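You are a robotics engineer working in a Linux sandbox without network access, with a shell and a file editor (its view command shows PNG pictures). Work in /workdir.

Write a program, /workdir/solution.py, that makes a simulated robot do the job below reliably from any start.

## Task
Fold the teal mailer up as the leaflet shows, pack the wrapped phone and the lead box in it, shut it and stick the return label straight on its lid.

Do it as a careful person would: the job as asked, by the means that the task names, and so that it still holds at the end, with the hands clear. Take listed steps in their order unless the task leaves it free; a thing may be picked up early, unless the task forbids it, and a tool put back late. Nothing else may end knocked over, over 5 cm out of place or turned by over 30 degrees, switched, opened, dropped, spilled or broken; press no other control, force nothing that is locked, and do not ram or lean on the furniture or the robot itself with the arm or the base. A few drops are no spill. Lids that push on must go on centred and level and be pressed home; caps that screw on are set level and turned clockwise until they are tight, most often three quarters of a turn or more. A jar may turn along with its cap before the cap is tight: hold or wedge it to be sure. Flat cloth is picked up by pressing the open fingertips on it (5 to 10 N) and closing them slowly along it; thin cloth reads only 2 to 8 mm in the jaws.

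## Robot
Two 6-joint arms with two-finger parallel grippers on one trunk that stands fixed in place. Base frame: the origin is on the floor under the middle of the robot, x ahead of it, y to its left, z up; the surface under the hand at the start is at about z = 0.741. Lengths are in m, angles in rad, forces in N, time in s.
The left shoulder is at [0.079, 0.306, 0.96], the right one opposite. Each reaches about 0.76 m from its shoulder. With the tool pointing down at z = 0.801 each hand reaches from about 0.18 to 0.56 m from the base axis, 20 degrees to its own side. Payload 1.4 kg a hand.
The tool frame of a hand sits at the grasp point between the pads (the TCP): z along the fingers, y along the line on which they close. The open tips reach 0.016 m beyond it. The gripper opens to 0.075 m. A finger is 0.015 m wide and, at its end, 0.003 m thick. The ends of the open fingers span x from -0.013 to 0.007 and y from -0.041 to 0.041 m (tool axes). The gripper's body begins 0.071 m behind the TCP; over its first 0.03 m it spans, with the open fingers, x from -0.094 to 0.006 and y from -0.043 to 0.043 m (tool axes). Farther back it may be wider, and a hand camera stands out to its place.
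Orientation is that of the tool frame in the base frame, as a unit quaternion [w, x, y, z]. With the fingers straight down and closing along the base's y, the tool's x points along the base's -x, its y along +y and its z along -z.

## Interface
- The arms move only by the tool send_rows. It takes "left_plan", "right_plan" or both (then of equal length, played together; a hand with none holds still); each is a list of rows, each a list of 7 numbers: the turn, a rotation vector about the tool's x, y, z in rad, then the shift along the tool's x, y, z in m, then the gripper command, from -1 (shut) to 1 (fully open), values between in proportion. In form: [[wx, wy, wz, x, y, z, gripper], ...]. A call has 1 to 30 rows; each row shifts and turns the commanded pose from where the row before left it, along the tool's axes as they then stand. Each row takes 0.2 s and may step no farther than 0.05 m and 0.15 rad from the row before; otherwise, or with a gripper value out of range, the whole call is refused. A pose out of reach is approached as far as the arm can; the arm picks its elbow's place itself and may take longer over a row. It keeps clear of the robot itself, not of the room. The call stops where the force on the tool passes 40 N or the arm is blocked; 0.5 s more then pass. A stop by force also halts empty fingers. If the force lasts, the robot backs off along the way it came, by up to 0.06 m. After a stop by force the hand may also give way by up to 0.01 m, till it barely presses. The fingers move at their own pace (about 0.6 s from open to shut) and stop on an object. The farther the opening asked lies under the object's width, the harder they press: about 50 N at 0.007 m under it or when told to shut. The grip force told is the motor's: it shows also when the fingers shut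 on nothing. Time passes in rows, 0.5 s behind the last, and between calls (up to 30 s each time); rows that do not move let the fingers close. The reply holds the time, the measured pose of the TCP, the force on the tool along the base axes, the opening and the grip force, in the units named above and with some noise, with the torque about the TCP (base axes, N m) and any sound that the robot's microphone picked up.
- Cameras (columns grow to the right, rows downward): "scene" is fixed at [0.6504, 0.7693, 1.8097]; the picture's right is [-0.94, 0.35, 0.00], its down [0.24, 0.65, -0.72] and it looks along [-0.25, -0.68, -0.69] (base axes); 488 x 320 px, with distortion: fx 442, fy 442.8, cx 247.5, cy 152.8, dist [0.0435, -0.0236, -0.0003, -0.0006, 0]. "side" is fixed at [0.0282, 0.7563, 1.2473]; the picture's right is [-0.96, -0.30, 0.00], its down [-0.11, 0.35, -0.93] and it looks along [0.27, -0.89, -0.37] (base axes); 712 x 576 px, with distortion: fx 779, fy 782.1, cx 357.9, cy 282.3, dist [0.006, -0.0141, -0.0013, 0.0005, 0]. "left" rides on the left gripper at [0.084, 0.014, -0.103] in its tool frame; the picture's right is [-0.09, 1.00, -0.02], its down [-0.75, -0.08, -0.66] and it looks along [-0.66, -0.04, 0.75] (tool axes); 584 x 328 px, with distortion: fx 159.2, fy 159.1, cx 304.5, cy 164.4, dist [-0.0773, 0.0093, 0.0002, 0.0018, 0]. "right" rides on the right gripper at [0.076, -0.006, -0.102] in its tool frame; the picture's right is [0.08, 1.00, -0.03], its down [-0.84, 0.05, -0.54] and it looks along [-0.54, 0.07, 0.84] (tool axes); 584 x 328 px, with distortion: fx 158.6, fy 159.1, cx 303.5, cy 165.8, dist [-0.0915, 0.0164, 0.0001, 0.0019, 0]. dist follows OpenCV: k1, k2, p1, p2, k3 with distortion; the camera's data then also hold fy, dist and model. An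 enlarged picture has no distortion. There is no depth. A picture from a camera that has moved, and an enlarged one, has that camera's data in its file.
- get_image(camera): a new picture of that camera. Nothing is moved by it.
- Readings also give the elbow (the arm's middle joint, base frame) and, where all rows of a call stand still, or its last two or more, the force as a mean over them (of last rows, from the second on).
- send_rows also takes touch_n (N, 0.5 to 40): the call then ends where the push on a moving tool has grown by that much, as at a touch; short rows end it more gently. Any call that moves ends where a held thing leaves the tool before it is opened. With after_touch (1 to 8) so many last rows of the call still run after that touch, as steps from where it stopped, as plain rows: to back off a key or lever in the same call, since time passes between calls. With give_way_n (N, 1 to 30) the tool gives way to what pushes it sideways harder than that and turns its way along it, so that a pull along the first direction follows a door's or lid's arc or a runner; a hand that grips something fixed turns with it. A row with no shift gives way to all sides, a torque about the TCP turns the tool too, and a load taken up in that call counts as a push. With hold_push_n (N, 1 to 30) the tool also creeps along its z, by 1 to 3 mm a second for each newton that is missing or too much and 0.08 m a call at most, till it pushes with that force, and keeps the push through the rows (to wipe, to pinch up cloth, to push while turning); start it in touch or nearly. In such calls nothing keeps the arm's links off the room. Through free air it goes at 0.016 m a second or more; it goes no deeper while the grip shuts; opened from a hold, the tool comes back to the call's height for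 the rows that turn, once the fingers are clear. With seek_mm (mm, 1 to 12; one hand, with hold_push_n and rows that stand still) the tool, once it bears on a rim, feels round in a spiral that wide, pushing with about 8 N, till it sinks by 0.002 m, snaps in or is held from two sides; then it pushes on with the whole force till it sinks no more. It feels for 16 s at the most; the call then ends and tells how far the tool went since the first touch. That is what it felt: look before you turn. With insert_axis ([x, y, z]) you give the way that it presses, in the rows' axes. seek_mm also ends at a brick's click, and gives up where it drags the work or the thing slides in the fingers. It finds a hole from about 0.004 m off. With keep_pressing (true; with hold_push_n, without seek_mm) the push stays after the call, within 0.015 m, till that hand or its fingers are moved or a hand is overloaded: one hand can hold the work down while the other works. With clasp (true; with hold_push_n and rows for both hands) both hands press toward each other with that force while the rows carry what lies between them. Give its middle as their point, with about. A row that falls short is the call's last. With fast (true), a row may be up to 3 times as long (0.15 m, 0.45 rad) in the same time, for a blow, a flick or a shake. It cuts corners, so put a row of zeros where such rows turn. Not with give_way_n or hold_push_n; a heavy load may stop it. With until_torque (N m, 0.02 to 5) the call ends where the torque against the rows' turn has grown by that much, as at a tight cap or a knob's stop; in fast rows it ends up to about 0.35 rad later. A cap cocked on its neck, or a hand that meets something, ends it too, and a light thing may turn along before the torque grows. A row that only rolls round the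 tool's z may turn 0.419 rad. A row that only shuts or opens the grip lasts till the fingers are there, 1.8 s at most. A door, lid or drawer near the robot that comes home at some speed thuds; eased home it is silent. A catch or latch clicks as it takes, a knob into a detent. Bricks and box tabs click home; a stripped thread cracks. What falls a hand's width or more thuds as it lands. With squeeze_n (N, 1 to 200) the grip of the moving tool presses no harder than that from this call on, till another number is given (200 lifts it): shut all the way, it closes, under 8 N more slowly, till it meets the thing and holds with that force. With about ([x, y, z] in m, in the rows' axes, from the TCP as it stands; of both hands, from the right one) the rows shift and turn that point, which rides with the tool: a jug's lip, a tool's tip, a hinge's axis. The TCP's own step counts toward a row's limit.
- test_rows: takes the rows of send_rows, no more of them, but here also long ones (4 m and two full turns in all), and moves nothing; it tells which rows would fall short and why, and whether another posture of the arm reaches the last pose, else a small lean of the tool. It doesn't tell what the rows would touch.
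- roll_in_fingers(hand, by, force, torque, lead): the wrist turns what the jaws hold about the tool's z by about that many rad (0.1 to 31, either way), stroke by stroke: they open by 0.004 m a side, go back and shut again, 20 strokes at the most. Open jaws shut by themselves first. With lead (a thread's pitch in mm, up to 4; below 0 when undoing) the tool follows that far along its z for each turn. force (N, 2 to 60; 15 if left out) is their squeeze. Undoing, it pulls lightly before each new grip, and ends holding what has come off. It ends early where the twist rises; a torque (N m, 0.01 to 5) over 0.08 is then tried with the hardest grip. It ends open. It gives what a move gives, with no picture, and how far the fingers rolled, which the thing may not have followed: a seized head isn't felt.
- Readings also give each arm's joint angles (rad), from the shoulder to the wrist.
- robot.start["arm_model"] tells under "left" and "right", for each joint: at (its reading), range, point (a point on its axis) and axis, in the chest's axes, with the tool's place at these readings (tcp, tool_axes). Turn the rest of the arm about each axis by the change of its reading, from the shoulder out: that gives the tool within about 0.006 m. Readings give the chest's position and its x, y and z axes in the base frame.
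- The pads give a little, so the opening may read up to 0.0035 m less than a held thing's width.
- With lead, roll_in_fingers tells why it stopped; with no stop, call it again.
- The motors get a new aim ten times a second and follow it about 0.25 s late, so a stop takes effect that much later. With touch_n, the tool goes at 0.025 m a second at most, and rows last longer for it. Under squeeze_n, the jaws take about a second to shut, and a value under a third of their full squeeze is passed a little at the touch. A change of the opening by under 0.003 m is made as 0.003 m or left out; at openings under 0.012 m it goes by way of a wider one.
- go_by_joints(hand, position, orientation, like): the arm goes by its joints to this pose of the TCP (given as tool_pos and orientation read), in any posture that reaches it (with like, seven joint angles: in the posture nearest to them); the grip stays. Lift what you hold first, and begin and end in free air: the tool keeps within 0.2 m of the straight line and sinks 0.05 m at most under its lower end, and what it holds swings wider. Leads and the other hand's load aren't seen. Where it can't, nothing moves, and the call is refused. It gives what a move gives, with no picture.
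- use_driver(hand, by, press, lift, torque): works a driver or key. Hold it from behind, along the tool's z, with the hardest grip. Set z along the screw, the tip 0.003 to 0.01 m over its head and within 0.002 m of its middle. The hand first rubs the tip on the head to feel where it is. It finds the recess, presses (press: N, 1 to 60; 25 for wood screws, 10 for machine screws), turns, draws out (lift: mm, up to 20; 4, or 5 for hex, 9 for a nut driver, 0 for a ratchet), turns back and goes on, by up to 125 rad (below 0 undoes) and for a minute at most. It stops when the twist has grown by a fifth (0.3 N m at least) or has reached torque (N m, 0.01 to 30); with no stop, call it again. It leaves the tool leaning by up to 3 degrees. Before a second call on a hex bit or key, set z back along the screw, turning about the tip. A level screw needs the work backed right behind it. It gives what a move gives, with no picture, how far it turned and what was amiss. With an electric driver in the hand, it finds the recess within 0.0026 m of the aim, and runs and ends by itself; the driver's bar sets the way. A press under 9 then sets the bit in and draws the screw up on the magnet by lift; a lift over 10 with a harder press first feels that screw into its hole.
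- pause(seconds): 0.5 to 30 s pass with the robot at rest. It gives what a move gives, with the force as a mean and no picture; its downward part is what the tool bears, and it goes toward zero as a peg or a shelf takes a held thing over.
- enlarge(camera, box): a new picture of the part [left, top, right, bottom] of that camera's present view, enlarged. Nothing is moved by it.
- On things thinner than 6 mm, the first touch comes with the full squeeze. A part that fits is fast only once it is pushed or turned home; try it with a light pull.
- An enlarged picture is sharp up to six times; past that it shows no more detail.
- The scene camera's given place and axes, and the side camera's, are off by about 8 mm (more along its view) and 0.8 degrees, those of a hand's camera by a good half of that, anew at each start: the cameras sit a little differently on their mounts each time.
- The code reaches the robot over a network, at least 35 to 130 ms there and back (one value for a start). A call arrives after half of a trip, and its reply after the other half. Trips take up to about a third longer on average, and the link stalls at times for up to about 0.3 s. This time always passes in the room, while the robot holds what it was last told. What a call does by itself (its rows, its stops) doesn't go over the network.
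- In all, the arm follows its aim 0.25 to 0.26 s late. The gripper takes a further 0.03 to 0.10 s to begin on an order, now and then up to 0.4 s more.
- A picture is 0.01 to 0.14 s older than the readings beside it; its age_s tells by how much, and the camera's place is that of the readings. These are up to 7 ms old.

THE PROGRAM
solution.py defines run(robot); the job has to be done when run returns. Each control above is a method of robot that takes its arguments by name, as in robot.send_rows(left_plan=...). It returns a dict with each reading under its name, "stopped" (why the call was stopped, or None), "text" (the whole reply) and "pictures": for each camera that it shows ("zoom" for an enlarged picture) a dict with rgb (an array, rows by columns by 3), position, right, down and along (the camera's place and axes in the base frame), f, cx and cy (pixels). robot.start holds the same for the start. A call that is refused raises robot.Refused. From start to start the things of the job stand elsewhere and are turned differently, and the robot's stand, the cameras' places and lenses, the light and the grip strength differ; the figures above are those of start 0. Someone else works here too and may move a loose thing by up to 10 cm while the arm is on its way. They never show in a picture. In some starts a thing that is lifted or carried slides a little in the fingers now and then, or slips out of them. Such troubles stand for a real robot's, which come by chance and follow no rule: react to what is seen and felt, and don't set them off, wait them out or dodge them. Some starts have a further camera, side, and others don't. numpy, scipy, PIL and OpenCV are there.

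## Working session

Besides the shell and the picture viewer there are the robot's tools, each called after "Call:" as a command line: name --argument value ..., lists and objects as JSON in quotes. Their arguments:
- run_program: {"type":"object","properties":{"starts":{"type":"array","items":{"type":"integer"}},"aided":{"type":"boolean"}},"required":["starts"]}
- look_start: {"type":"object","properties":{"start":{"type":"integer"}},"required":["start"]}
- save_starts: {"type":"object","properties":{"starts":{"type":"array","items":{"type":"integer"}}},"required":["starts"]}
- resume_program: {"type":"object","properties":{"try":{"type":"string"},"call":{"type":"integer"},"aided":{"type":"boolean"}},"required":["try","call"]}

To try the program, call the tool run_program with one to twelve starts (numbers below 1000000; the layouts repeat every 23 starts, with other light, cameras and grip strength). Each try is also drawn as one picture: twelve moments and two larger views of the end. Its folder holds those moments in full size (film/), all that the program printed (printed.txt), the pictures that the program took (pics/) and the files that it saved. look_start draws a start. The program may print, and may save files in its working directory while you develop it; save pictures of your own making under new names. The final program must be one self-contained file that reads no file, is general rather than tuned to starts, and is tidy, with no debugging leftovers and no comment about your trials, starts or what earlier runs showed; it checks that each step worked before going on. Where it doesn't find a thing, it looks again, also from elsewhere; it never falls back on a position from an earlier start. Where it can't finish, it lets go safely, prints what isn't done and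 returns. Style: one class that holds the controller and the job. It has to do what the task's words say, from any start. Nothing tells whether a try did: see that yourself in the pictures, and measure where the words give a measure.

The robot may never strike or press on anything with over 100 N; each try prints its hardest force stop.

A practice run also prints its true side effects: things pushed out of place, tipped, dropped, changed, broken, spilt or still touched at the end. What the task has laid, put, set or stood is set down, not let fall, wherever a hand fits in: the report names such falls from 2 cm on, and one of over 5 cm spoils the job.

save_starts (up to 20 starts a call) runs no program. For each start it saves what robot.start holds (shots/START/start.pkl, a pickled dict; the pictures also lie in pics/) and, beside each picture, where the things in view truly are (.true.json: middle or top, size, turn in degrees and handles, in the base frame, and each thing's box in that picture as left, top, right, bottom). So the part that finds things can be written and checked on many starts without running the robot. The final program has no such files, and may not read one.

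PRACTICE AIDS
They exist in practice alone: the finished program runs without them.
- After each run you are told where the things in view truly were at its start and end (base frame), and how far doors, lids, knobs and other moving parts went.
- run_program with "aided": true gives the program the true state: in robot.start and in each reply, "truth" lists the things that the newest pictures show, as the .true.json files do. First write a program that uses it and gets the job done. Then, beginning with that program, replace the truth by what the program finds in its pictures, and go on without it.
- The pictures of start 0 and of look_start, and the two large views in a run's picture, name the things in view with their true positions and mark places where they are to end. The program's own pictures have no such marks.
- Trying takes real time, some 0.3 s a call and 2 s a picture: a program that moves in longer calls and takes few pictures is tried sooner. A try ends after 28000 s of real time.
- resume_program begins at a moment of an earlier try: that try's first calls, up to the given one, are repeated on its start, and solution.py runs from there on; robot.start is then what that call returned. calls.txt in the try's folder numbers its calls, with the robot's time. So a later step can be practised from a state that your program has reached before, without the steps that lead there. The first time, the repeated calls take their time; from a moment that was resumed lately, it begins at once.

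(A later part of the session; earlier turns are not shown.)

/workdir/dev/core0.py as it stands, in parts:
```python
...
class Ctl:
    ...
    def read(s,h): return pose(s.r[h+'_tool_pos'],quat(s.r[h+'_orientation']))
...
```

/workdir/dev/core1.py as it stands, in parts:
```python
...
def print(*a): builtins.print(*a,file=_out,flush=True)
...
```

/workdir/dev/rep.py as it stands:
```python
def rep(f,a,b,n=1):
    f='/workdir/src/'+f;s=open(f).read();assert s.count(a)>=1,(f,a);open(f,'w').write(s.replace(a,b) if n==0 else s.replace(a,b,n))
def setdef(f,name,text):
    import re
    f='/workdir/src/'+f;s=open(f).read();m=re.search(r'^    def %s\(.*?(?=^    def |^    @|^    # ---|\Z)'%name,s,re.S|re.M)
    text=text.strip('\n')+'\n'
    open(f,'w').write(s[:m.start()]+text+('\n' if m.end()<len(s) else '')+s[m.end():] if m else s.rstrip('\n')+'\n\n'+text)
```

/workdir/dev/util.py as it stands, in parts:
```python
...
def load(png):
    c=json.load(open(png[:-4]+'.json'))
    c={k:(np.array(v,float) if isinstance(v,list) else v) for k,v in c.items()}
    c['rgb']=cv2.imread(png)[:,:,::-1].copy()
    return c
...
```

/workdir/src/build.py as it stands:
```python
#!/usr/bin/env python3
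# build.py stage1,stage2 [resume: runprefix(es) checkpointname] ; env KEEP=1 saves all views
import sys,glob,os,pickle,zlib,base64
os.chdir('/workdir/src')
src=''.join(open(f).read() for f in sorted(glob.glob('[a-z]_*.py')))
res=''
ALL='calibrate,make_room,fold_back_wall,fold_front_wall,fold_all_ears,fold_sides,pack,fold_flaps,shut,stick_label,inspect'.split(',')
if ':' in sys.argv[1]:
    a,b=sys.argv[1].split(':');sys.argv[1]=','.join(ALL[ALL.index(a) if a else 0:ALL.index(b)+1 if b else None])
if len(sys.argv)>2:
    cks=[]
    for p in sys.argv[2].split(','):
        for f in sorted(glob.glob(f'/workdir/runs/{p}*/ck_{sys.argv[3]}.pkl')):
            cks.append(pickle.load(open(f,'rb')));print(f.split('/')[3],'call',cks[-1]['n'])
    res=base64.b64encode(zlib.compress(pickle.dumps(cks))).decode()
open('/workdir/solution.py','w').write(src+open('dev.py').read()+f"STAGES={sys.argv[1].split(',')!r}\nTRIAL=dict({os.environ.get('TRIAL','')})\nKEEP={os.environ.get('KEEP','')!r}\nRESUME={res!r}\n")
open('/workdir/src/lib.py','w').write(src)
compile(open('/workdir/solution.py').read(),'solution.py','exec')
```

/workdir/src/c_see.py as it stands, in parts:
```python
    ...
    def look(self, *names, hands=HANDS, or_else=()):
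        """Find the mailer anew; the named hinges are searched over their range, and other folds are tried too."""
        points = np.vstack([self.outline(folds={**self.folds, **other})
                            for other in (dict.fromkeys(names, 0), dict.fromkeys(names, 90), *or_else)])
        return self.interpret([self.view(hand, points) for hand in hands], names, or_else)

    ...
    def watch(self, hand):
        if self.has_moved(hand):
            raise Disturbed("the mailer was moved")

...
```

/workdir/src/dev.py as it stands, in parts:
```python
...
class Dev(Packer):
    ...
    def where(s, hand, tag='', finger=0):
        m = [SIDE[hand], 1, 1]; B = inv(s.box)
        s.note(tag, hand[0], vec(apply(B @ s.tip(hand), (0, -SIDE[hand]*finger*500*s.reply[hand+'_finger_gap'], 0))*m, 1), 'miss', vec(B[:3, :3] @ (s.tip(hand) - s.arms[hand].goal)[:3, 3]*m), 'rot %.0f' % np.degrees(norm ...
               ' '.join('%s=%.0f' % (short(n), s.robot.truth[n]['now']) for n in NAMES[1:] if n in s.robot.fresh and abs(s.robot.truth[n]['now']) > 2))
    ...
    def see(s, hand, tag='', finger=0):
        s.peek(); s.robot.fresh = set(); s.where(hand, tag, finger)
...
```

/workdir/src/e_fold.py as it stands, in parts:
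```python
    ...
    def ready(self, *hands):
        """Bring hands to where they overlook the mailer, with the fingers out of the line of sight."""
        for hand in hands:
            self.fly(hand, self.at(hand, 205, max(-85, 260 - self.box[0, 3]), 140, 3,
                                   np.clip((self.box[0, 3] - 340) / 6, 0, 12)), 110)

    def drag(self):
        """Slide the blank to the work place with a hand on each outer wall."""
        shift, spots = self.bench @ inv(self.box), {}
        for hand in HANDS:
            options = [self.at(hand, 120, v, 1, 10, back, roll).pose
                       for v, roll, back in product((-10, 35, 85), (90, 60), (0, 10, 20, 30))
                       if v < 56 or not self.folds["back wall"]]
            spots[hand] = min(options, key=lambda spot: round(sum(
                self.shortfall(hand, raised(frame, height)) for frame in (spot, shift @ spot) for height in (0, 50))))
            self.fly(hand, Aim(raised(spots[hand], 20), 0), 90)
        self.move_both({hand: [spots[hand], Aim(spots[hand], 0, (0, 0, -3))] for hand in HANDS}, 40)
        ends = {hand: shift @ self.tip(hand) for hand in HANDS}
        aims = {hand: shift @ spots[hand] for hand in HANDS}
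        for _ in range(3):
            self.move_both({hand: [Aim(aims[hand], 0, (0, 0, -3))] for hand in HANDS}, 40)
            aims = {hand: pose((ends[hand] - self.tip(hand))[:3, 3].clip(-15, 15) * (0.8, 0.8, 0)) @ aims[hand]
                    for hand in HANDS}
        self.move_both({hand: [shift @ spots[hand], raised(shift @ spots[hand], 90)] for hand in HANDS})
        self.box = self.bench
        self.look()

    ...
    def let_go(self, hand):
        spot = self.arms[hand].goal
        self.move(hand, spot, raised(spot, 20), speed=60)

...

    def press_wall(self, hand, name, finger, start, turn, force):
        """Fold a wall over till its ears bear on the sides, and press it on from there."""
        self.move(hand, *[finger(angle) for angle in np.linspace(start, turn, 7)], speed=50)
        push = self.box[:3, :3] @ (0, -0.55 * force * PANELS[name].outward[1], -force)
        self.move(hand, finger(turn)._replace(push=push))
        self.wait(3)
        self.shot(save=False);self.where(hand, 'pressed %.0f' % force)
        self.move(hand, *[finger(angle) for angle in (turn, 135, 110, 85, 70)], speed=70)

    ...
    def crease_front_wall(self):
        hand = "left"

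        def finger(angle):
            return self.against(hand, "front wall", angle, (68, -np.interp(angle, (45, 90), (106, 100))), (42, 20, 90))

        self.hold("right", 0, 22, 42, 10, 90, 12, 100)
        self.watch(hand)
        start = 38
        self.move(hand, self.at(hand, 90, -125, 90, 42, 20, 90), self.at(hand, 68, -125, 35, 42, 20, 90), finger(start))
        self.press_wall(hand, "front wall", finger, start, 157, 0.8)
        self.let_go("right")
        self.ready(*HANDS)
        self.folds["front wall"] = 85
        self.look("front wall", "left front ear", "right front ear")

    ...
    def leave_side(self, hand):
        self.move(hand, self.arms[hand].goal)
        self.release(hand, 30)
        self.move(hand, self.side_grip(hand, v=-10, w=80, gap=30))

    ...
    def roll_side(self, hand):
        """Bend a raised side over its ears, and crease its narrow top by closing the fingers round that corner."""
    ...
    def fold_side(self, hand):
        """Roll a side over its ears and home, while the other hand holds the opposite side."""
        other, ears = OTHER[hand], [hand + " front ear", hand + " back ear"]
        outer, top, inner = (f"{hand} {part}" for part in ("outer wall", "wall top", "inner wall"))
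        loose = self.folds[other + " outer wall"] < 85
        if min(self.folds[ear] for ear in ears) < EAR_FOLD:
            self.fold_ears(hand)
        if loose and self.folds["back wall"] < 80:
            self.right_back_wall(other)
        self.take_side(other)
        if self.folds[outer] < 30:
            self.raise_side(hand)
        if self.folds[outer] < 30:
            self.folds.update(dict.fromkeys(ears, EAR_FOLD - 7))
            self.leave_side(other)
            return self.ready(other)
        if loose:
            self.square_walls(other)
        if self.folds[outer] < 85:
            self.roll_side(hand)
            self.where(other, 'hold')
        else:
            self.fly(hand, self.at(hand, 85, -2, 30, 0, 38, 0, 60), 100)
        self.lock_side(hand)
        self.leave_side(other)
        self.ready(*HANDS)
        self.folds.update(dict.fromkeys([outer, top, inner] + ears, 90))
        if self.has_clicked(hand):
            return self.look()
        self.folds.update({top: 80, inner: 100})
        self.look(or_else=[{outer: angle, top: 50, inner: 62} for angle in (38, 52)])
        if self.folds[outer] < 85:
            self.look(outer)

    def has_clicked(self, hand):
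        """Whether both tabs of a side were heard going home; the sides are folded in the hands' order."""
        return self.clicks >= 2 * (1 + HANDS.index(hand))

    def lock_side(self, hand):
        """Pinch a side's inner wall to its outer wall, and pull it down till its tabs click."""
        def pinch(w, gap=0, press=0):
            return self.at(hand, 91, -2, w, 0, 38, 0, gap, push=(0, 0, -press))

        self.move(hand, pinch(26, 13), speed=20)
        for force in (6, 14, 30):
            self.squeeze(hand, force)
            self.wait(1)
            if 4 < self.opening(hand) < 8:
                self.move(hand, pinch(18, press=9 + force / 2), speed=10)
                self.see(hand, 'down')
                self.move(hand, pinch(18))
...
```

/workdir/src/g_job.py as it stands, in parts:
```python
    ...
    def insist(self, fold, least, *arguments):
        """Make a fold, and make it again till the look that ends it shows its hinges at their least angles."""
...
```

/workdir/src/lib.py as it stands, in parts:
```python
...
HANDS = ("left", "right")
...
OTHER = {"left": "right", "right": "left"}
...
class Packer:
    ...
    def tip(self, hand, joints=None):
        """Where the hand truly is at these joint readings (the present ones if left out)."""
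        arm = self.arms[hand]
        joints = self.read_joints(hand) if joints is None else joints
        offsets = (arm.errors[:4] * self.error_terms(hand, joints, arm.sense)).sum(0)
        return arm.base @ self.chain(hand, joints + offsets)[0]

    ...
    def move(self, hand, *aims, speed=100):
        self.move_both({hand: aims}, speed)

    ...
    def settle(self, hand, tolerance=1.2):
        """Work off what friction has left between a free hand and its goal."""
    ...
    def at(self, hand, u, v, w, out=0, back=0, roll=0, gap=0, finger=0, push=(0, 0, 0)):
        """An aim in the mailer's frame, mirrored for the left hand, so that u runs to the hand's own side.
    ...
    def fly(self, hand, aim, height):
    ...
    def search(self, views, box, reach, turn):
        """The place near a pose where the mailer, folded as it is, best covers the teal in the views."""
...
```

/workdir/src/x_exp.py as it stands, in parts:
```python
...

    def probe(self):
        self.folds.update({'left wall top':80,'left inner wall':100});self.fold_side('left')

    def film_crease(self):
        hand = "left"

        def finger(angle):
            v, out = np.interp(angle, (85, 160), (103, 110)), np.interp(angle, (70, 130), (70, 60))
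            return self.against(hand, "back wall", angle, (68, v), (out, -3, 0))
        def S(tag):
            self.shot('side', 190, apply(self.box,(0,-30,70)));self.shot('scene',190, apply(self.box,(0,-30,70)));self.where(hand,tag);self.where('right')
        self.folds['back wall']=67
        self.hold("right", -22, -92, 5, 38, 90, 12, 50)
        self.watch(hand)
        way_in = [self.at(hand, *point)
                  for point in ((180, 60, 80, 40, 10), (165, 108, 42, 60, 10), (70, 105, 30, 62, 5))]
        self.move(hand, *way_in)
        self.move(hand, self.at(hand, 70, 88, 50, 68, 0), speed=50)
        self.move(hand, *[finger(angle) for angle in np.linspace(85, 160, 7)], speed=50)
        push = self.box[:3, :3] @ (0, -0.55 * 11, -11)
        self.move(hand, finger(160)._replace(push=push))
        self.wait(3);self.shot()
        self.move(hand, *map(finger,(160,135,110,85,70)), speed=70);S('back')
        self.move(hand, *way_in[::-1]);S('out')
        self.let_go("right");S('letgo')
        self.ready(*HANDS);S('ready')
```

```bash
cd /workdir; python3 - <<'E'
import glob,pickle,re
for d in sorted(glob.glob('runs/1[012][0-9]_start*')):
    try: t=open(d+'/out.txt').read()
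    except: continue
    if 'down r' not in t and 'down l' not in t: continue
    L=t.split('\n');ev=''
    for l in L:
        if 'click' in l: ev+='C%d '%l.count('click')
        m=re.search(r'down ([lr]) \(([-\d.]+),([-\d.]+),([-\d.]+)\).*gap ([\d.]+)',l)
        if m: ev+='%s(v%.0f w%.0f g%s) '%(m[1],float(m[3]),float(m[4]),m[5])
    T={}
    for f in sorted(glob.glob(d+'/look*.pkl'))[-14:]:
        for k,v in pickle.load(open(f,'rb'))['truth'].items():
            if 'now' in v: T[k]=v['now']
    print(d[5:],ev[:120],'|',*['%.1f/%.1f/%.1f'%tuple(T.get(h+' '+p,0) for p in('outer wall','wall top','inner wall')) for h in('left','right')])
E
```

```text
111_start0 l(v-4 w13 g1.9) l(v-5 w12 g1.7) l(v-8 w10 g1.4) l(v-11 w6 g1.2) l(v-10 w6 g2.2) l(v-14 w4 g1.7) l(v-10 w12 g1.4) l(v-11  | 4.9/30.1/-0.5 0.0/0.8/0.8
111_start13 l(v-9 w11 g2.1) l(v-13 w8 g1.6) l(v-14 w12 g1.4) l(v-15 w11 g1.4) l(v-4 w18 g2.1) l(v-5 w15 g1.6) l(v-11 w14 g0.9) l(v-1 | 3.4/33.0/-0.5 -0.0/1.1/0.9
111_start14 C2 l(v-12 w14 g6.5) C2 r(v-5 w16 g6.5)  | 89.6/87.9/92.0 89.6/88.7/91.2
111_start15 C2 l(v-14 w14 g6.0) C2 r(v-7 w16 g6.7)  | 89.6/89.1/90.9 89.6/88.9/91.2
111_start18 l(v-8 w8 g6.5) l(v-10 w6 g6.1) l(v-10 w13 g5.8) l(v-12 w9 g5.8) l(v-11 w4 g6.5) l(v-13 w2 g6.1) l(v-8 w11 g6.1) l(v-12 w | 51.5/35.6/72.6 0.0/0.7/0.8
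111_start19 l(v-13 w3 g6.6) l(v-16 w1 g6.3) l(v-10 w13 g5.9) l(v-12 w11 g5.6) l(v-14 w4 g6.3) l(v-15 w3 g5.9) l(v-11 w11 g6.3) l(v-1 | 51.5/38.2/71.0 0.0/0.4/0.4
111_start3 l(v-11 w12 g6.5) l(v-13 w10 g6.0) l(v-14 w13 g5.7) l(v-15 w12 g5.5) l(v-8 w11 g6.3) l(v-10 w9 g6.0) l(v-12 w15 g5.7) l(v | 51.2/25.4/76.0 0.7/0.9/0.8
111_start4 C2 l(v-14 w8 g6.4) C2 r(v-10 w5 g6.8)  | 89.6/89.5/90.3 89.6/88.1/91.9
111_start5 C2 l(v-14 w10 g6.4) C2 r(v-12 w7 g6.7)  | 89.6/88.3/91.6 89.6/88.5/91.4
111_start7 l(v-10 w11 g6.1) l(v-13 w13 g6.0) l(v-13 w11 g5.6) l(v-13 w4 g6.3) l(v-14 w3 g6.0) l(v-12 w14 g5.8) l(v-12 w13 g5.4) l(v | 50.9/31.3/75.4 0.3/0.8/0.8
111_start9 l(v-14 w6 g6.5) l(v-15 w5 g6.1) l(v-14 w12 g6.1) l(v-15 w10 g5.7)  | 51.3/35.8/70.8 0.2/1.0/0.9
112_start23 C2 l(v-10 w9 g6.4) C2 r(v-10 w3 g6.4)  | 89.6/88.7/91.2 89.6/88.3/91.5
112_start25 C2 l(v-12 w7 g6.6) C2 r(v-10 w8 g6.6)  | 89.6/88.4/91.4 89.6/87.9/92.0
112_start26 l(v-8 w10 g6.6) l(v-9 w9 g6.0) l(v-13 w6 g5.8) l(v-8 w12 g6.4) l(v-9 w10 g6.0) l(v-14 w4 g5.6) l(v-9 w9 g6.4) l(v-10 w8  | 51.6/13.9/78.3 0.2/0.7/0.8
112_start29 C2 l(v-7 w13 g6.4) C2 r(v-7 w12 g6.4)  | 89.6/87.8/92.0 89.6/87.8/92.0
112_start30 l(v-12 w9 g6.3) l(v-14 w8 g5.9) l(v-18 w3 g5.6) l(v-9 w9 g6.3) l(v-10 w7 g5.9) l(v-15 w2 g5.6) l(v-6 w10 g6.3) l(v-10 w7 | 51.8/31.6/74.0 0.2/0.7/0.7
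112_start31 C2 l(v-8 w11 g6.5) C2 r(v-6 w7 g6.5)  | 89.6/89.0/91.0 89.6/88.0/91.6
112_start33 C2 l(v-12 w10 g6.3) C2 r(v-10 w12 g6.6)  | 89.6/87.9/92.0 89.6/89.4/90.5
112_start36 C2 l(v-12 w14 g6.2) C2 r(v-4 w15 g6.6)  | 89.6/89.6/90.3 89.6/88.3/91.6
112_start38 C2 l(v-9 w13 g6.3) C2 r(v-6 w10 g6.6)  | 89.6/88.7/91.2 89.6/89.2/90.7
112_start43 C2 l(v-11 w8 g6.5) C2 r(v-5 w10 g6.6)  | 89.6/88.1/91.8 89.6/88.1/91.9
112_start44 C2 l(v-6 w22 g6.1) r(v-12 w12 g6.1) r(v-15 w7 g5.8)  | 89.6/88.3/91.6 89.5/85.6/93.6
113_start30 C2 l(v-13 w8 g6.6) r(v-12 w14 g6.3) r(v-16 w6 g5.9)  | 89.5/86.1/93.1 89.6/88.1/92.3
115_start30 l(v-7 w12 g6.6) l(v-8 w10 g5.9) l(v-14 w4 g5.9) l(v-9 w10 g6.6) l(v-10 w8 g5.9) l(v-15 w3 g5.6) l(v-6 w11 g6.3) l(v-9 w9 | 52.0/39.9/69.2 0.0/0.8/0.8
117_start30 C2 l(v-11 w11 g6.3) C2 r(v-11 w10 g6.6)  | 89.6/89.4/91.0 89.6/89.4/91.0
118_start24 C2 l(v-12 w8 g6.8) C2 r(v-4 w11 g6.5)  | 89.6/87.9/92.0 89.6/89.5/90.4
118_start26 C2 l(v-13 w12 g6.2) C2 r(v-8 w11 g6.4)  | 89.6/88.3/91.6 89.6/88.2/91.8
118_start27 C2 l(v-12 w7 g6.4) C2 r(v-13 w4 g6.4)  | 89.6/88.5/91.5 89.6/89.6/90.4
118_start28 C2 l(v-14 w12 g6.4) C2 r(v-10 w16 g6.4)  | 89.6/88.2/91.7 89.6/88.0/91.9
118_start30 C2 l(v-8 w10 g6.6) C2 r(v-7 w9 g6.6)  | 89.6/88.0/91.8 89.6/89.3/90.6
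118_start32 C2 l(v-11 w7 g6.5) C2 r(v-9 w6 g6.7)  | 89.6/88.8/91.1 89.6/88.5/91.4
118_start34 C2 l(v-9 w11 g6.6) C2 r(v-8 w15 g6.6)  | 89.6/88.9/91.2 89.6/89.2/90.7
118_start35 C2 l(v-12 w15 g6.3) C2 r(v-15 w11 g6.3)  | 89.6/89.8/90.1 89.6/87.9/92.1
118_start39 C2 l(v-11 w10 g6.7) C2 r(v-5 w14 g6.7)  | 89.6/89.4/90.3 89.6/88.1/91.8
118_start40 l(v-14 w6 g6.6) l(v-14 w4 g6.1) l(v-20 w-1 g5.8) l(v-9 w15 g6.3) l(v-12 w13 g6.1) l(v-16 w7 g6.0) r(v-15 w6 g6.5) r(v-16 | 89.6/80.9/98.3 89.5/86.1/93.1
118_start41 C2 l(v-12 w5 g6.4) C2 r(v-7 w20 g6.4)  | 89.6/89.1/90.7 89.6/88.5/91.3
120_start37 C2 l(v-12 w11 g6.5) r(v-6 w8 g6.1) r(v-7 w7 g5.8) r(v-10 w4 g5.8) r(v-7 w5 g6.5) r(v-8 w3 g5.8) r(v-10 w0 g5.8) r(v-5 w1 | 89.6/89.5/91.0 51.1/15.1/90.7
120_start40 C2 l(v-10 w7 g6.6) r(v-6 w11 g6.5) r(v-8 w8 g5.8) r(v-12 w4 g5.6) r(v-6 w10 g6.5) r(v-8 w7 g6.0) r(v-11 w3 g5.6)  | 89.6/88.2/92.2 51.2/14.5/84.0
120_start42 C2 l(v-14 w8 g6.5) r(v-9 w12 g6.5) r(v-10 w9 g6.0) r(v-14 w4 g5.7) r(v-9 w8 g6.5) r(v-10 w6 g6.0) r(v-14 w2 g5.7) r(v-11 | 89.6/90.4/90.0 51.1/14.3/85.0
120_start45 l(v-14 w4 g6.5) l(v-16 w2 g6.0) l(v-20 w-1 g5.7) l(v-8 w10 g6.3) l(v-9 w9 g5.7) l(v-14 w3 g5.5) l(v-7 w11 g6.3) l(v-8 w9 | 51.6/13.9/94.4 0.0/0.5/0.6
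120_start47 l(v-8 w8 g6.4) l(v-9 w6 g6.0) l(v-13 w3 g5.6) l(v-10 w8 g6.2) l(v-11 w6 g6.0) l(v-15 w4 g5.6)  | 49.8/-2.1/86.0 -0.0/0.6/0.6
126_start115 C2 l(v-6 w14 g6.6) C2 r(v-12 w8 g6.4)  | 89.6/88.5/91.4 89.6/89.0/90.9
126_start128 C2 l(v-12 w12 g6.6) C2 r(v-8 w14 g6.6)  | 89.6/89.9/90.0 89.6/88.1/91.9
126_start231 C2 l(v-13 w5 g6.4) C2 r(v-13 w12 g6.4)  | 89.6/89.0/90.9 89.6/88.7/91.3
126_start236 C2 l(v-10 w8 g6.5) r(v-13 w6 g6.5) r(v-15 w4 g6.0) r(v-20 w-1 g5.8) r(v-7 w17 g6.2) r(v-9 w15 g6.2) r(v-14 w7 g5.9) r(v- | 89.6/89.3/91.1 89.6/89.1/91.3
126_start242 C2 l(v-15 w7 g6.2) C2 r(v-16 w9 g6.2)  | 89.6/88.1/91.7 89.6/88.4/91.7
126_start243 C2 l(v-14 w5 g6.6) C2 r(v-9 w6 g6.6)  | 89.6/89.5/90.5 89.6/88.8/91.1
126_start252 C2 l(v-12 w7 g6.5) C2 r(v-10 w5 g6.5)  | 89.6/89.7/90.2 89.6/89.3/90.6
```

```bash
cd /workdir; sed -n 516,528p runs/126_start236/calls.txt; sed -n 442,449p runs/126_start236/calls.txt; cat > solution.py <<'E'
def run(robot):
    out=open('out.txt','w')
    def p(r): print([l for l in r['text'].split('\n') if not l.startswith(('left_','right_','chest'))],file=out)
    p(robot.start)
    p(robot.enlarge(camera='scene',box=[110,110,290,200]))
    p(robot.pause(seconds=1))
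E
```

```text
516 784.5 s get_image
517 786.8 s send_rows
518 788.5 s send_rows
519 789.5 s send_rows
520 791.3 s send_rows
521 792.9 s pause
522 794.5 s send_rows
523 794.6 s enlarge
524 794.7 s enlarge
525 794.8 s get_image
526 794.9 s get_image
527 796.3 s send_rows
528 797.3 s send_rows
442 697.8 s send_rows
443 699.7 s send_rows
444 700.7 s send_rows
445 702.6 s send_rows
446 704.2 s pause
447 705.8 s send_rows
448 705.9 s enlarge
449 706.0 s enlarge
```

Call:
resume_program --try "126_start236" --call 522

```text
start 236: the program ran to its end; ended at 796 s after 2 calls; force stops 0; side effects: mailer right side is still touched; mailer right inner is still touched; mailer left side is still touched; mailer left inner is still touched; mailer front is still touched; picture: runs/131_start236/film.png
truly, at the start (base frame, m): teal mailer middle [0.282, -0.002, 0.741], turned -67.0 degrees; wrapped phone middle [0.457, 0.21, 0.749], turned -155.0 degrees; teal mailer inside top [0.285, -0.001, 0.742], turned -67.0 degrees; lead box middle [0.293, 0.234, 0.75], turned -77.0 degrees; return label middle [0.497, -0.329, 0.815], turned -93.0 degrees; teal mailer right outer wall middle [0.328, -0.113, 0.741], turned to -0.0 degrees (shut 90.0, open 0.0); teal mailer right wall top middle [0.34, -0.142, 0.741], turned to -0.0 degrees (shut 90.0, open 0.0); teal mailer right inner wall middle [0.352, -0.17, 0.741], turned to -0.0 degrees (shut 90.0, open 0.0); teal mailer right front ear middle [0.249, -0.139, 0.741], turned to -0.0 degrees (shut 90.0, open 0.0); teal mailer left lid wing middle [0.398, 0.16, 0.741], turned to -0.0 degrees (shut 90.0, open 0.0); teal mailer left back ear middle [0.315, 0.134, 0.741], turned to 0.0 degrees (shut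 90.0, open 0.0); teal mailer right back ear middle [0.402, -0.074, 0.741], turned to -0.0 degrees (shut 90.0, open 0.0); teal mailer left wall top middle [0.223, 0.137, 0.741], turned to 0.0 degrees (shut 90.0, open 0.0); teal mailer left outer wall middle [0.235, 0.108, 0.741], turned to 0.0 degrees (shut 90.0, open 0.0); teal mailer left inner wall middle [0.211, 0.166, 0.741], turned to 0.0 degrees (shut 90.0, open 0.0); teal mailer front wall middle [0.204, -0.035, 0.741], turned to 0.0 degrees (shut 90.0, open 0.0)
truly, at the end (base frame, m): teal mailer middle [0.448, 0.07, 0.741], turned -90.0 degrees; wrapped phone middle [0.407, 0.389, 0.748], turned -90.0 degrees; teal mailer inside top [0.452, 0.07, 0.742], turned -90.0 degrees; lead box middle [0.306, 0.389, 0.75], turned -90.0 degrees; return label middle [0.497, -0.329, 0.815], turned -93.0 degrees; teal mailer left outer wall middle [0.447, 0.161, 0.77], turned to 90.0 degrees (shut 90.0, open 0.0); teal mailer left inner wall middle [0.448, 0.156, 0.77], turned to 91.5 degrees (shut 90.0, open 0.0); teal mailer right front ear middle [0.416, -0.019, 0.769], turned to 89.5 degrees (shut 90.0, open 0.0); teal mailer right outer wall middle [0.448, -0.021, 0.77], turned to 89.6 degrees (shut 90.0, open 0.0); teal mailer right inner wall middle [0.448, -0.017, 0.77], turned to 92.3 degrees (shut 90.0, open 0.0); teal mailer left front ear middle [0.415, 0.158, 0.769], turned to 89.6 degrees (shut 90.0, open 0.0); teal mailer left back ear middle [0.48, 0.159, 0.769], turned to 89.6 degrees (shut 90.0, open 0.0); teal mailer left wall top middle [0.448, 0.158, 0.799], turned to 89.0 degrees (shut 90.0, open 0.0); teal mailer right wall top middle [0.448, -0.019, 0.799], turned to 88.1 degrees (shut 90.0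, open 0.0); teal mailer right back ear middle [0.481, -0.019, 0.769], turned to 89.5 degrees (shut 90.0, open 0.0); teal mailer front wall middle [0.391, 0.07, 0.769], turned to 87.5 degrees (shut 90.0, open 0.0)
truly, parts that move: teal mailer right outer wall turns from 90 (shut) to 0 (open) degrees: -0 at the start, -0 to 90.4 on the way, 89.6 at the end; teal mailer right wall top turns from 90 (shut) to 0 (open) degrees: -0 at the start, -0 to 102.3 on the way, 88.1 at the end; teal mailer right inner wall turns from 90 (shut) to 0 (open) degrees: -0 at the start, -0 to 107.9 on the way, 92.3 at the end; teal mailer right front ear turns from 90 (shut) to 0 (open) degrees: -0 at the start, -12.2 to 148.5 on the way, 89.5 at the end; teal mailer left lid wing turns from 90 (shut) to 0 (open) degrees: -0 at the start, -28.4 to 27.7 on the way, -0.6 at the end; teal mailer left back ear turns from 90 (shut) to 0 (open) degrees: 0 at the start, -18.8 to 149.7 on the way, 89.6 at the end; teal mailer right back ear turns from 90 (shut) to 0 (open) degrees: -0 at the start, -8.4 to 151.2 on the way, 89.5 at the end; teal mailer left wall top turns from 90 (shut) to 0 (open) degrees: 0 at the start, 0 to 103.7 on the way, 89 at the end
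```

```bash
cd /workdir; cut -c1-600 runs/131_start236/out.txt
```

```text
['time_s: 794.5', "right joints allow a turn about the tool's z of: [1.396, -2.793]"]
['2.72 times; it has an f, cx and cy of its own']
['time_s: 796.2']
```

```bash
cd /workdir; for r in 113_start30 112_start44; do echo == $r; grep -A8 "down r" runs/$r/out.txt | cut -c1-170 | tail -9; tail -2 runs/$r/out.txt | cut -c1-150; done; echo == 118_start40; grep "down\|FAILED\|click\|checkpoint" runs/118_start40/out.txt | cut -c1-130 | tail -12; for r in 120_start37 120_start40 120_start42; do echo == $r; grep -B1 -m3 "down r" runs/$r/out.txt | grep yaw | cut -c1-120; done
```

```text
== 113_start30
[497 t767 c6] down r (88.9,-12.4,13.6) miss (-2,-10,-4) rot 3 F (-2,-4,20) gap 6.3 
[505 t775 c6]  (-1,-0,0) yaw 0 tilt 0 fw=88 row=90 rwt=88 riw=92
[505 t775 c6] down r (92.5,-16.0,6.3) miss (2,-14,-12) rot 3 F (-0,-4,26) gap 5.9 
[519 t794 c7] look 343 0.42 [439. 104.] -90.7 err [-0.  3.] 1.3 tilt 0 fw=85 bw=87
[520 t796 c7] == checkpoint fold_sides call 520
[519 t794 c7] look 343 0.42 [439. 104.] -90.7 err [-0.  3.] 1.3 tilt 0 fw=85 bw=87
[520 t796 c7] == checkpoint fold_sides call 520
== 112_start44
[503 t771 c23] down r (95.6,-15.3,7.3) miss (5,-13,-11) rot 3 F (-2,-1,27) gap 5.8 
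[517 t789 c24] look 398 0.48 [437. 102.] -98.8 err [0. 1.] 0.2 tilt 0 fw=87 bw=89
[518 t791 c24] == checkpoint fold_sides call 518
[525 t802 c24] grasp wrapped phone [  0.    0.  -12.    0.    3.1   0. ] 57.8
[529 t806 c24] look 225 0.54 [437. 103.] -98.4 err [0. 1.] 0.6 tilt 0 fw=89 bw=90
[529 t806 c24] watch 1
[533 t812 c25] look 175 0.42 [437. 103.] -98.4 err [0. 2.] 0.6 tilt 0 fw=89(88) bw=90(88)
[533 t812 c25] watch 1
[539 t819 c25] things retu (576,-278) 28 err (-2,-4) -0 wrap (431,105) -97 err (-4,-1) -0 lead (366,423) 89 err (-6,1) 1
[774 t1194 c41] end 0.80 [-3.2  3.3] 1.9 label (19,3,57) 2 tilt 2 [0.786, 0.79] lid (2,2,56) 90.9
[775 t1196 c41] == checkpoint inspect call 775
== 118_start40
[781 t1035 c31] down l (85.4,-11.6,13.1) miss (-6,-10,-5) rot 2 F (-1,-1,19) gap 6.1 
[789 t1042 c32] down l (87.1,-15.9,6.6) miss (-4,-14,-11) rot 3 F (-1,-1,25) gap 6.0 
[881 t1154 c35] down r (88.8,-14.7,5.7) miss (-2,-13,-12) rot 3 F (-3,-0,11) gap 6.5 
[889 t1160 c35] down r (88.1,-16.0,4.0) miss (-3,-14,-14) rot 3 F (-3,-0,15) gap 6.1 
[897 t1166 c35] down r (88.7,-19.9,-0.2) miss (-2,-18,-18) rot 4 F (-5,-0,21) gap 5.8 
  !! call 898 t1168 ['right_plan']  heard: click, click
[912 t1186 c36] == checkpoint fold_sides call 912
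[976 t1269 c41] == checkpoint pack call 976
[1047 t1393 c46] == checkpoint fold_flaps call 1047
[1083 t1445 c49] == checkpoint shut call 1083
[1151 t1562 c52] == checkpoint stick_label call 1151
[1163 t1571 c54] == checkpoint inspect call 1163
== 120_start37
[724 t995 c35]  (-2,5,0) yaw 2 tilt 0 fw=87 row=90 rwt=56 riw=123
[732 t1001 c35]  (-2,5,0) yaw 2 tilt 0 fw=87 row=90 rwt=56 riw=123
[740 t1007 c35]  (-2,5,0) yaw 2 tilt 0 fw=87 row=90 rwt=56 riw=123
== 120_start40
[813 t1092 c38]  (1,1,0) yaw 0 tilt 0 fw=89 row=90 rwt=56 riw=124
[821 t1098 c38]  (1,1,0) yaw 0 tilt 0 fw=89 row=90 rwt=56 riw=123
[829 t1104 c38]  (1,1,0) yaw 0 tilt 0 fw=89 row=90 rwt=56 riw=123
== 120_start42
[727 t1005 c37]  (-3,1,0) yaw 0 tilt 0 fw=88 row=90 rwt=58 riw=122
[735 t1011 c37]  (-3,1,0) yaw 0 tilt 0 fw=88 row=90 rwt=58 riw=122
[743 t1017 c37]  (-3,1,0) yaw 0 tilt 0 fw=88 row=90 rwt=58 riw=122
```

```bash
cd /workdir; grep -h "click" runs/113_start30/out.txt runs/112_start44/out.txt | cut -c1-100; grep -B1 -A1 "down r" runs/118_start40/out.txt | cut -c1-130; grep -B1 "down [rl]" runs/112_start44/out.txt | cut -c1-130;  grep -B4 -m1 "down r" runs/113_start30/out.txt | cut -c1-170; grep -h "click" runs/*/out.txt | sed 's/.*\]//' | sort | uniq -c | sort -rn | cut -c1-200 | head
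```

```text
  !! call 424 t683 ['left_plan']  heard: click, click
  !! call 433 t688 ['left_plan']  heard: click, click
[881 t1154 c35]  (-1,-1,0) yaw 1 tilt 0 fw=88 lwt=82 liw=98 row=90 rwt=85 riw=95
[881 t1154 c35] down r (88.8,-14.7,5.7) miss (-2,-13,-12) rot 3 F (-3,-0,11) gap 6.5 
[889 t1160 c35]  (-1,-1,0) yaw 1 tilt 0 fw=88 lwt=82 liw=98 row=90 rwt=86 riw=94
[889 t1160 c35] down r (88.1,-16.0,4.0) miss (-3,-14,-14) rot 3 F (-3,-0,15) gap 6.1 
[897 t1166 c35]  (-1,-1,0) yaw 1 tilt 0 fw=88 lwt=83 liw=98 row=90 rwt=88 riw=93
[897 t1166 c35] down r (88.7,-19.9,-0.2) miss (-2,-18,-18) rot 4 F (-5,-0,21) gap 5.8 
  !! call 898 t1168 ['right_plan']  heard: click, click
[437 t688 c21]  (1,2,0) yaw -0 tilt 0 fw=89 lfe=90 low=90 lwt=88 liw=92
[437 t688 c21] down l (89.1,-5.9,21.7) miss (-2,-4,4) rot 1 F (0,-7,22) gap 6.1 
--
[495 t764 c23]  (4,-2,0) yaw 1 tilt 0 fw=88 row=90 rwt=83 riw=98
[495 t764 c23] down r (93.6,-12.0,11.7) miss (3,-10,-6) rot 2 F (-2,-3,18) gap 6.1 
[503 t771 c23]  (4,-2,0) yaw 1 tilt 0 fw=88 row=90 rwt=85 riw=95
[503 t771 c23] down r (95.6,-15.3,7.3) miss (5,-13,-11) rot 3 F (-2,-1,27) gap 5.8 
[485 t754 c6]  (-2,-1,0) yaw 0 tilt 0 fw=87 row=90 rwt=83
[485 t754 c6] bent r (38.3,-8.5,65.4) miss (-8,-0,5) rot 2 F (3,-2,2) gap 55.6 
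  !! call 487 t759 ['right_plan'] STOP stopped in row 4 (right hand): the held thing left the tool
[497 t767 c6]  (-1,-1,0) yaw 0 tilt 0 fw=87 row=90 rwt=88 riw=92
[497 t767 c6] down r (88.9,-12.4,13.6) miss (-2,-10,-4) rot 3 F (-2,-4,20) gap 6.3 
    100   heard: click, click
      4  clicks 0
      1  clicks 4
      1  clicks 2
```

```bash
cd /workdir/src; grep -h "click" ../runs/*/out.txt | grep heard | sed 's/.*t[0-9]* \[/[/' | sort | uniq -c; grep -n "clicks" [a-w]_*.py; python3 - <<'E'
from rep import *
rep('e_fold.py','''    def press_wall(self, hand, name, finger, start, turn, force):
        """Fold a wall over till its ears bear on the sides, and press it on from there."""''','''    def press_wall(self, hand, name, finger, start, turn, force, clear):
        """Fold a wall over till its ears bear on the sides, press it on from there, and ease it back."""''')
rep('e_fold.py','''        self.move(hand, *[finger(angle) for angle in (turn, 135, 110, 85, 70)], speed=70)''','''        self.move(hand, *map(finger, (turn, 135, 110, 85)), clear, speed=70)''')
rep('e_fold.py','''        way_in = [self.at(hand, *point)
                  for point in ((180, 60, 80, 40, 10), (165, 108, 42, 60, 10), (70, 105, 30, 62, 5))]
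        self.move(hand, *way_in)
        self.move(hand, self.at(hand, 70, 88, 50, 68, 0), speed=50)
        self.press_wall(hand, "back wall", finger, 85, 160, 11)
        self.move(hand, *way_in[::-1])
''','''        beside = self.at(hand, 180, 60, 80, 40, 10)
        self.move(hand, beside, self.at(hand, 165, 108, 42, 60, 10), self.at(hand, 70, 105, 30, 62, 5))
        self.move(hand, self.at(hand, 70, 88, 50, 68, 0), speed=50)
        self.press_wall(hand, "back wall", finger, 85, 160, 11, self.at(hand, 72, 90, 60, 68, 0))
        self.move(hand, self.at(hand, 165, 108, 62, 60, 10), beside)
''')
rep('e_fold.py','''finger, start, 157, 0.8)''','''finger, start, 157, 0.8, finger(70))''')
rep('e_fold.py','''        if self.folds[outer] < 85:
            self.roll_side(hand)
            self.where(other, 'hold')
        else:
            self.fly(hand, self.at(hand, 85, -2, 30, 0, 38, 0, 60), 100)
        self.lock_side(hand)
        self.leave_side(other)
        self.ready(*HANDS)
        self.folds.update(dict.fromkeys([outer, top, inner] + ears, 90))
        if self.has_clicked(hand):
            return self.look()
        self.folds.update({top: 80, inner: 100})
        self.look(or_else=[{outer: angle, top: 50, inner: 62} for angle in (38, 52)])
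        if self.folds[outer] < 85:
            self.look(outer)

    def has_clicked(self, hand):
        """Whether both tabs of a side were heard going home; the sides are folded in the hands' order."""
        return self.clicks >= 2 * (1 + HANDS.index(hand))
''','''        self.roll_side(hand)
        self.where(other, 'hold')
        self.lock_side(hand)
        self.leave_side(other)
        self.ready(*HANDS)
        self.folds.update(dict.fromkeys([outer, top, inner] + ears, 90))
        if self.clicks:
            return self.look()
        self.folds.update({top: 80, inner: 100})
        self.look(or_else=[{outer: angle, top: 50, inner: 62} for angle in (38, 52)])
        if self.folds[outer] < 85:
            self.look(outer)

    def press_side(self, hand):
        """Press straight down on a side that stands but has not clicked; it is home if it bears that."""
        def on_top(w, force=0):
            return self.at(hand, 88, 0, w, -8, 20, 90, push=(0, 0, -force))

        self.fly(hand, on_top(75), 110)
        self.settle(hand)
        self.watch(OTHER[hand])
        self.move(hand, on_top(59), on_top(59, 10), on_top(59, 20), speed=20)
        self.see(hand, 'top')
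        if (self.tip(hand) - self.box)[2, 3] > 48:
            self.folds.update({hand + " wall top": 90, hand + " inner wall": 90})
        else:
            self.folds.update({hand + " outer wall": 50, hand + " wall top": 50, hand + " inner wall": 62})
        self.let_go(hand)
        self.ready(hand)
        self.look()
''')
rep('e_fold.py','''        loose = self.folds[other + " outer wall"] < 85
        if min(''','''        loose = self.folds[other + " outer wall"] < 85
        if self.folds[outer] > 85:
            return self.press_side(hand)
        if min(''')
rep('e_fold.py','''            if self.has_clicked(hand):
                break''','''            if self.clicks:
                break''')
rep('g_job.py','''        for hand in HANDS:
            self.insist(self.fold_side''','''        for hand in HANDS:
            self.clicks = 0
            self.insist(self.fold_side''')
rep('x_exp.py','''    def probe(self):
        self.folds.update({'left wall top':80,'left inner wall':100});self.fold_side('left')''','''    def probe(self):
        for h in HANDS:
            self.folds.update({h+' wall top':80,h+' inner wall':100});self.fold_side(h)''')
E
sed -n 1,200p c_see.py | grep -n "def " ; ./build.py probe 118_start40 fold_sides
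```

```text
     53 ['left_plan']  heard: click, click
     47 ['right_plan']  heard: click, click
a_head.py:313:        self.clicks = 0
b_ctl.py:109:        self.clicks += self.reply["text"].count("click")
e_fold.py:489:        return self.clicks >= 2 * (1 + HANDS.index(hand))
4:    def camera_pose(picture):
7:    def eye(self, hand):
11:    def view(self, hand, points=None, corner=None):
28:    def find_teal(rgb):
36:    def project(view, points):
41:    def sample(image, pixels, outside=np.nan):
47:    def outline(self, names=NAMES, box=None, folds=None):
54:    def visible_edges(self, view, box, folds):
79:    def edge_strength(self, view, pixel, normal, reach):
90:    def fit(self, views, box, folds, hinges=(), slack=(15, 15, 1, 0.002, 0.002, 0.1), reaches=(16, 10, 6, 4, 3)):
113:    def match_edges(self, view, box, folds, hinges, reach):
135:    def search(self, views, box, reach, turn):
153:    def cover(self, views, box, folds):
165:    def support(self, views, box, folds):
176:    def scan(self, views, state, name):
183:    def look(self, *names, hands=HANDS, or_else=()):
189:    def has_moved(self, hand):
197:    def watch(self, hand):
118_start40 call 912
```

```bash
cd /workdir/src; awk '/def interpret/,/def calibrate/' c_see.py
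```

```text
    def interpret(self, views, names, or_else=()):
        def improve(best, boxes, folds, reaches=(16, 10, 6, 4, 3)):
            for box in boxes:
                state = self.fit(views, box, folds, free, reaches=reaches)
                state.merit = self.support(views, state.box, state.folds) + 150 * state.share
                best = state if best is None or state.merit > best.merit else best
            return best

        def around(box):
            return [box @ pose((u, v, 0)) for u, v in product((0, -11, 11), repeat=2)]

        loose = ("front wall", "back wall") if self.folds["right outer wall"] < 85 else ()
        free = [name for name in NAMES if name in names or name in loose and self.folds[name]]
        found = improve(None, around(self.box), self.folds)
        if found.share < 0.55:
            found = improve(found, around(self.search(views, self.box, 110, 30)), self.folds)
        for other in or_else:
            found = improve(found, around(self.box), {**self.folds, **other})
        for name in names:
            found = improve(found, [found.box], {**found.folds, name: self.scan(views, found, name)}, (8, 5, 3))
        self.box, self.folds = self.level(found.box), found.folds
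        return found

    def level(self, box):
        return pose((*box[:2, 3], self.box[2, 3]), rz(heading(box)))

    # ------------------------------------------------------------ calibration

    def sight_blank(self, hand, guess):
        """The flat blank's pose as one hand's camera sees it, with what is needed to calibrate by it."""
        view = self.view(hand, apply(guess, 1.25 * EDGES.place))
        slack = (50, 50, 50, 0.1, 0.1, 0.2)
        found = self.fit([view], guess, self.folds, slack=slack, reaches=(30, 20, 12, 8, 5, 3, 3))
        if found.share < 0.6:
            again = self.fit([view], self.search([view], guess, 130, 40), self.folds, slack=slack,
                             reaches=(30, 20, 12, 8, 5, 3, 3))
            found = max(found, again, key=lambda result: result.count)
        if found.count < 100 or found.share < 0.45:
            return None
        joints = self.read_joints(hand)
        noise = 0.3 * inv(found.information) + np.diag([0.3] * 3 + [0.001] * 3) ** 2
        return SimpleNamespace(box=found.box, seen=inv(view.pose) @ found.box, joints=joints,
                               terms=self.error_terms(hand, joints, self.arms[hand].sense),
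                               weight=np.linalg.cholesky(inv(noise)).T)

    def fit_errors(self, hand, sights):
        """The arm's errors and the blank's pose that explain the sights best, and each sight's misfit."""
        arm = self.arms[hand]

        def unpack(x):
            return x[:30].reshape(5, 6) * ERROR_SIZE, self.box @ twist(x[30:] * (50, 50, 50, 0.003, 0.003, 0.2))

        def misfits(x):
            errors, box = unpack(x)
            mount = arm.mount @ twist(errors[4])
            eyes = [self.chain(hand, s.joints + (errors[:4] * s.terms).sum(0))[0] @ mount for s in sights]
            return np.array([s.weight @ untwist(inv(eye @ s.seen) @ box) for eye, s in zip(eyes, sights)])

        x = np.zeros(36)
        for loss in ("linear", "soft_l1"):
            x = least_squares(lambda x: np.r_[misfits(x).ravel(), x], x, loss=loss, f_scale=3, max_nfev=6).x
        return (*unpack(x), np.sqrt((misfits(x) ** 2).mean(1)))

    def tour(self, hand):
        """Sights of the blank from many postures of one arm."""
        sign, sights = SIDE[hand], []
        anchor = np.array([np.clip(self.box[0, 3], 320, 420), np.clip(self.box[1, 3], -80, 30), self.box[2, 3]])
        for u, v, w, out, back, roll in POSTURES:
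            goal = pose(anchor + (v, -sign * u, w), rz(-90) @ ry(sign * out) @ rx(back) @ rz(sign * roll) @ DOWN)
            goal = min((pose((-nearer, 0, 0)) @ goal for nearer in range(0, 121, 20)),
                       key=lambda frame: max(1, self.shortfall(hand, frame)))
            try:
                self.move(hand, Aim(goal, 0), goal, speed=200)
            except OutOfReach:
                continue
            sight = self.sight_blank(hand, sights[-1].box if sights else self.box)
            sights += [sight] if sight else []
        self.park(hand)
        return sights

    def calibrate_arm(self, hand):
```

Call:
resume_program --try "118_start40" --call 912 --aided true

```text
start 40: the program ran to its end; ended at 1226 s after 32 calls; force stops 0; side effects: none; picture: runs/132_start40/film.png
truly, at the start (base frame, m): teal mailer middle [0.326, -0.106, 0.735], turned -107.0 degrees; wrapped phone middle [0.552, 0.179, 0.743], turned -81.0 degrees; teal mailer inside top [0.33, -0.108, 0.736], turned -107.0 degrees; lead box middle [0.452, 0.144, 0.744], turned -60.0 degrees; return label middle [0.547, -0.322, 0.809], turned -118.0 degrees; teal mailer right back ear middle [0.373, -0.239, 0.735], turned to 0.0 degrees (shut 90.0, open 0.0); teal mailer left inner wall middle [0.38, 0.068, 0.735], turned to 0.0 degrees (shut 90.0, open 0.0); teal mailer right outer wall middle [0.291, -0.221, 0.735], turned to -0.0 degrees (shut 90.0, open 0.0); teal mailer back wall middle [0.408, -0.131, 0.735], turned to -0.0 degrees (shut 90.0, open 0.0); teal mailer left wall top middle [0.371, 0.038, 0.735], turned to 0.0 degrees (shut 90.0, open 0.0); teal mailer left front ear middle [0.28, 0.026, 0.735], turned to -0.0 degrees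 (shut 90.0, open 0.0); teal mailer right wall top middle [0.282, -0.251, 0.735], turned to 0.0 degrees (shut 90.0, open 0.0); teal mailer left outer wall middle [0.361, 0.008, 0.735], turned to -0.0 degrees (shut 90.0, open 0.0); teal mailer right inner wall middle [0.273, -0.28, 0.735], turned to 0.0 degrees (shut 90.0, open 0.0); teal mailer right lid wing middle [0.459, -0.256, 0.735], turned to 0.0 degrees (shut 90.0, open 0.0); teal mailer lid middle [0.488, -0.156, 0.735], turned to -0.0 degrees (shut 90.0, open 0.0)
truly, at the end (base frame, m): teal mailer middle [0.437, 0.081, 0.735], turned -93.0 degrees; wrapped phone middle [0.415, 0.398, 0.743], turned -91.0 degrees; teal mailer inside top [0.441, 0.081, 0.736], turned -93.0 degrees; lead box middle [0.315, 0.398, 0.744], turned -91.0 degrees; return label middle [0.547, -0.322, 0.809], turned -118.0 degrees; teal mailer right inner wall middle [0.43, -0.05, 0.801], turned to 1.4 degrees (shut 90.0, open 0.0); teal mailer right wall top middle [0.43, -0.057, 0.771], turned to 66.1 degrees (shut 90.0, open 0.0); teal mailer right lid wing middle [0.492, -0.026, 0.85], turned to -1.0 degrees (shut 90.0, open 0.0); teal mailer right front ear middle [0.4, -0.008, 0.763], turned to 84.1 degrees (shut 90.0, open 0.0); teal mailer right outer wall middle [0.431, -0.034, 0.752], turned to 34.8 degrees (shut 90.0, open 0.0); teal mailer left wall top middle [0.441, 0.17, 0.793], turned to 95.6 degrees (shut 90.0, open 0.0); teal mailer left front ear middle [0.409, 0.171, 0.764], turned to 89.5 degrees (shut 90.0, open 0.0); teal mailer right back ear middle [0.465, -0.01, 0.764], turned to 86.8 degrees (shut 90.0, open 0.0); teal mailer left lid wing middle [0.503, 0.182, 0.85], turned to -1.1 degrees (shut 90.0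, open 0.0); teal mailer left outer wall middle [0.441, 0.172, 0.765], turned to 89.5 degrees (shut 90.0, open 0.0); teal mailer left inner wall middle [0.441, 0.167, 0.765], turned to 83.7 degrees (shut 90.0, open 0.0)
truly, parts that move: teal mailer right back ear turns from 90 (shut) to 0 (open) degrees: 0 at the start, -9.4 to 150.7 on the way, 86.8 at the end; teal mailer left inner wall turns from 90 (shut) to 0 (open) degrees: 0 at the start, -1.9 to 107.7 on the way, 83.7 at the end; teal mailer right outer wall turns from 90 (shut) to 0 (open) degrees: -0 at the start, -0 to 90.4 on the way, 34.8 at the end; teal mailer back wall turns from 90 (shut) to 0 (open) degrees: -0 at the start, -0 to 150.9 on the way, 87.7 at the end; teal mailer left wall top turns from 90 (shut) to 0 (open) degrees: 0 at the start, -1.9 to 96.8 on the way, 95.6 at the end; teal mailer left front ear turns from 90 (shut) to 0 (open) degrees: -0 at the start, -16.9 to 157.4 on the way, 89.5 at the end; teal mailer right wall top turns from 90 (shut) to 0 (open) degrees: 0 at the start, 0 to 115.8 on the way, 66.1 at the end; teal mailer left outer wall turns from 90 (shut) to 0 (open) degrees: -0 at the start, -1 to 91.2 on the way, 89.5 at the end
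```

```bash
cd /workdir; cut -c1-190 runs/132_start40/out.txt; dev/M 132 2 600 $(ls runs/132_start40 | grep '^s0' | sed 's/s0//;s/.png//' | head -4)
```

```text
[921 t1194 c2] look 163 0.39 [433.  90.] -88.2 err [-1. -0.] 0.8 tilt 0 fw=89(88) bw=90(88) riw=90(1)
[921 t1194 c2] ?? MISREAD
[921 t1194 c2] watch 4
[924 t1197 c2]  (3,3,1) yaw 0 tilt 0 fw=88 bw=88 lwt=97 liw=84
[924 t1197 c2] top l (88.9,-8.5,53.9) miss (1,-8,-5) rot 1 F (-0,-1,24) gap 0.0 
[929 t1204 c3] look 337 0.40 [433.  94.] -88.7 err [0. 3.] -0.7 tilt 0 fw=89 bw=90 row=90(36) rwt=90(66) riw=90(1)
[929 t1204 c3] ?? MISREAD
[929 t1204 c3] astray right False [19.3  0.4 34.5]
[935 t1213 c3] look 156 0.37 [432.  93.] -89.2 err [-1.  3.] -1.2 tilt 0 fw=89(88) bw=90(88) row=90(36) rwt=80(66) riw=100(1)
[935 t1213 c3] ?? MISREAD
[935 t1213 c3] watch 2
[938 t1216 c3]  (14,-11,8) yaw -4 tilt 8 fw=88 bw=88 liw=84 row=35 rwt=66
[938 t1216 c3] top r (93.0,-43.5,5.2) miss (5,-43,-54) rot 12 F (-1,2,10) gap 0.0 
[943 t1224 c4] look 471 0.55 [425.  81.] -93.0 err [-0.  2.] 0.0 tilt 0 fw=87 bw=88 row=50(35) rwt=50(66) riw=62(1)
[943 t1224 c4] ?? MISREAD
[944 t1226 c4] == checkpoint probe call 944
```

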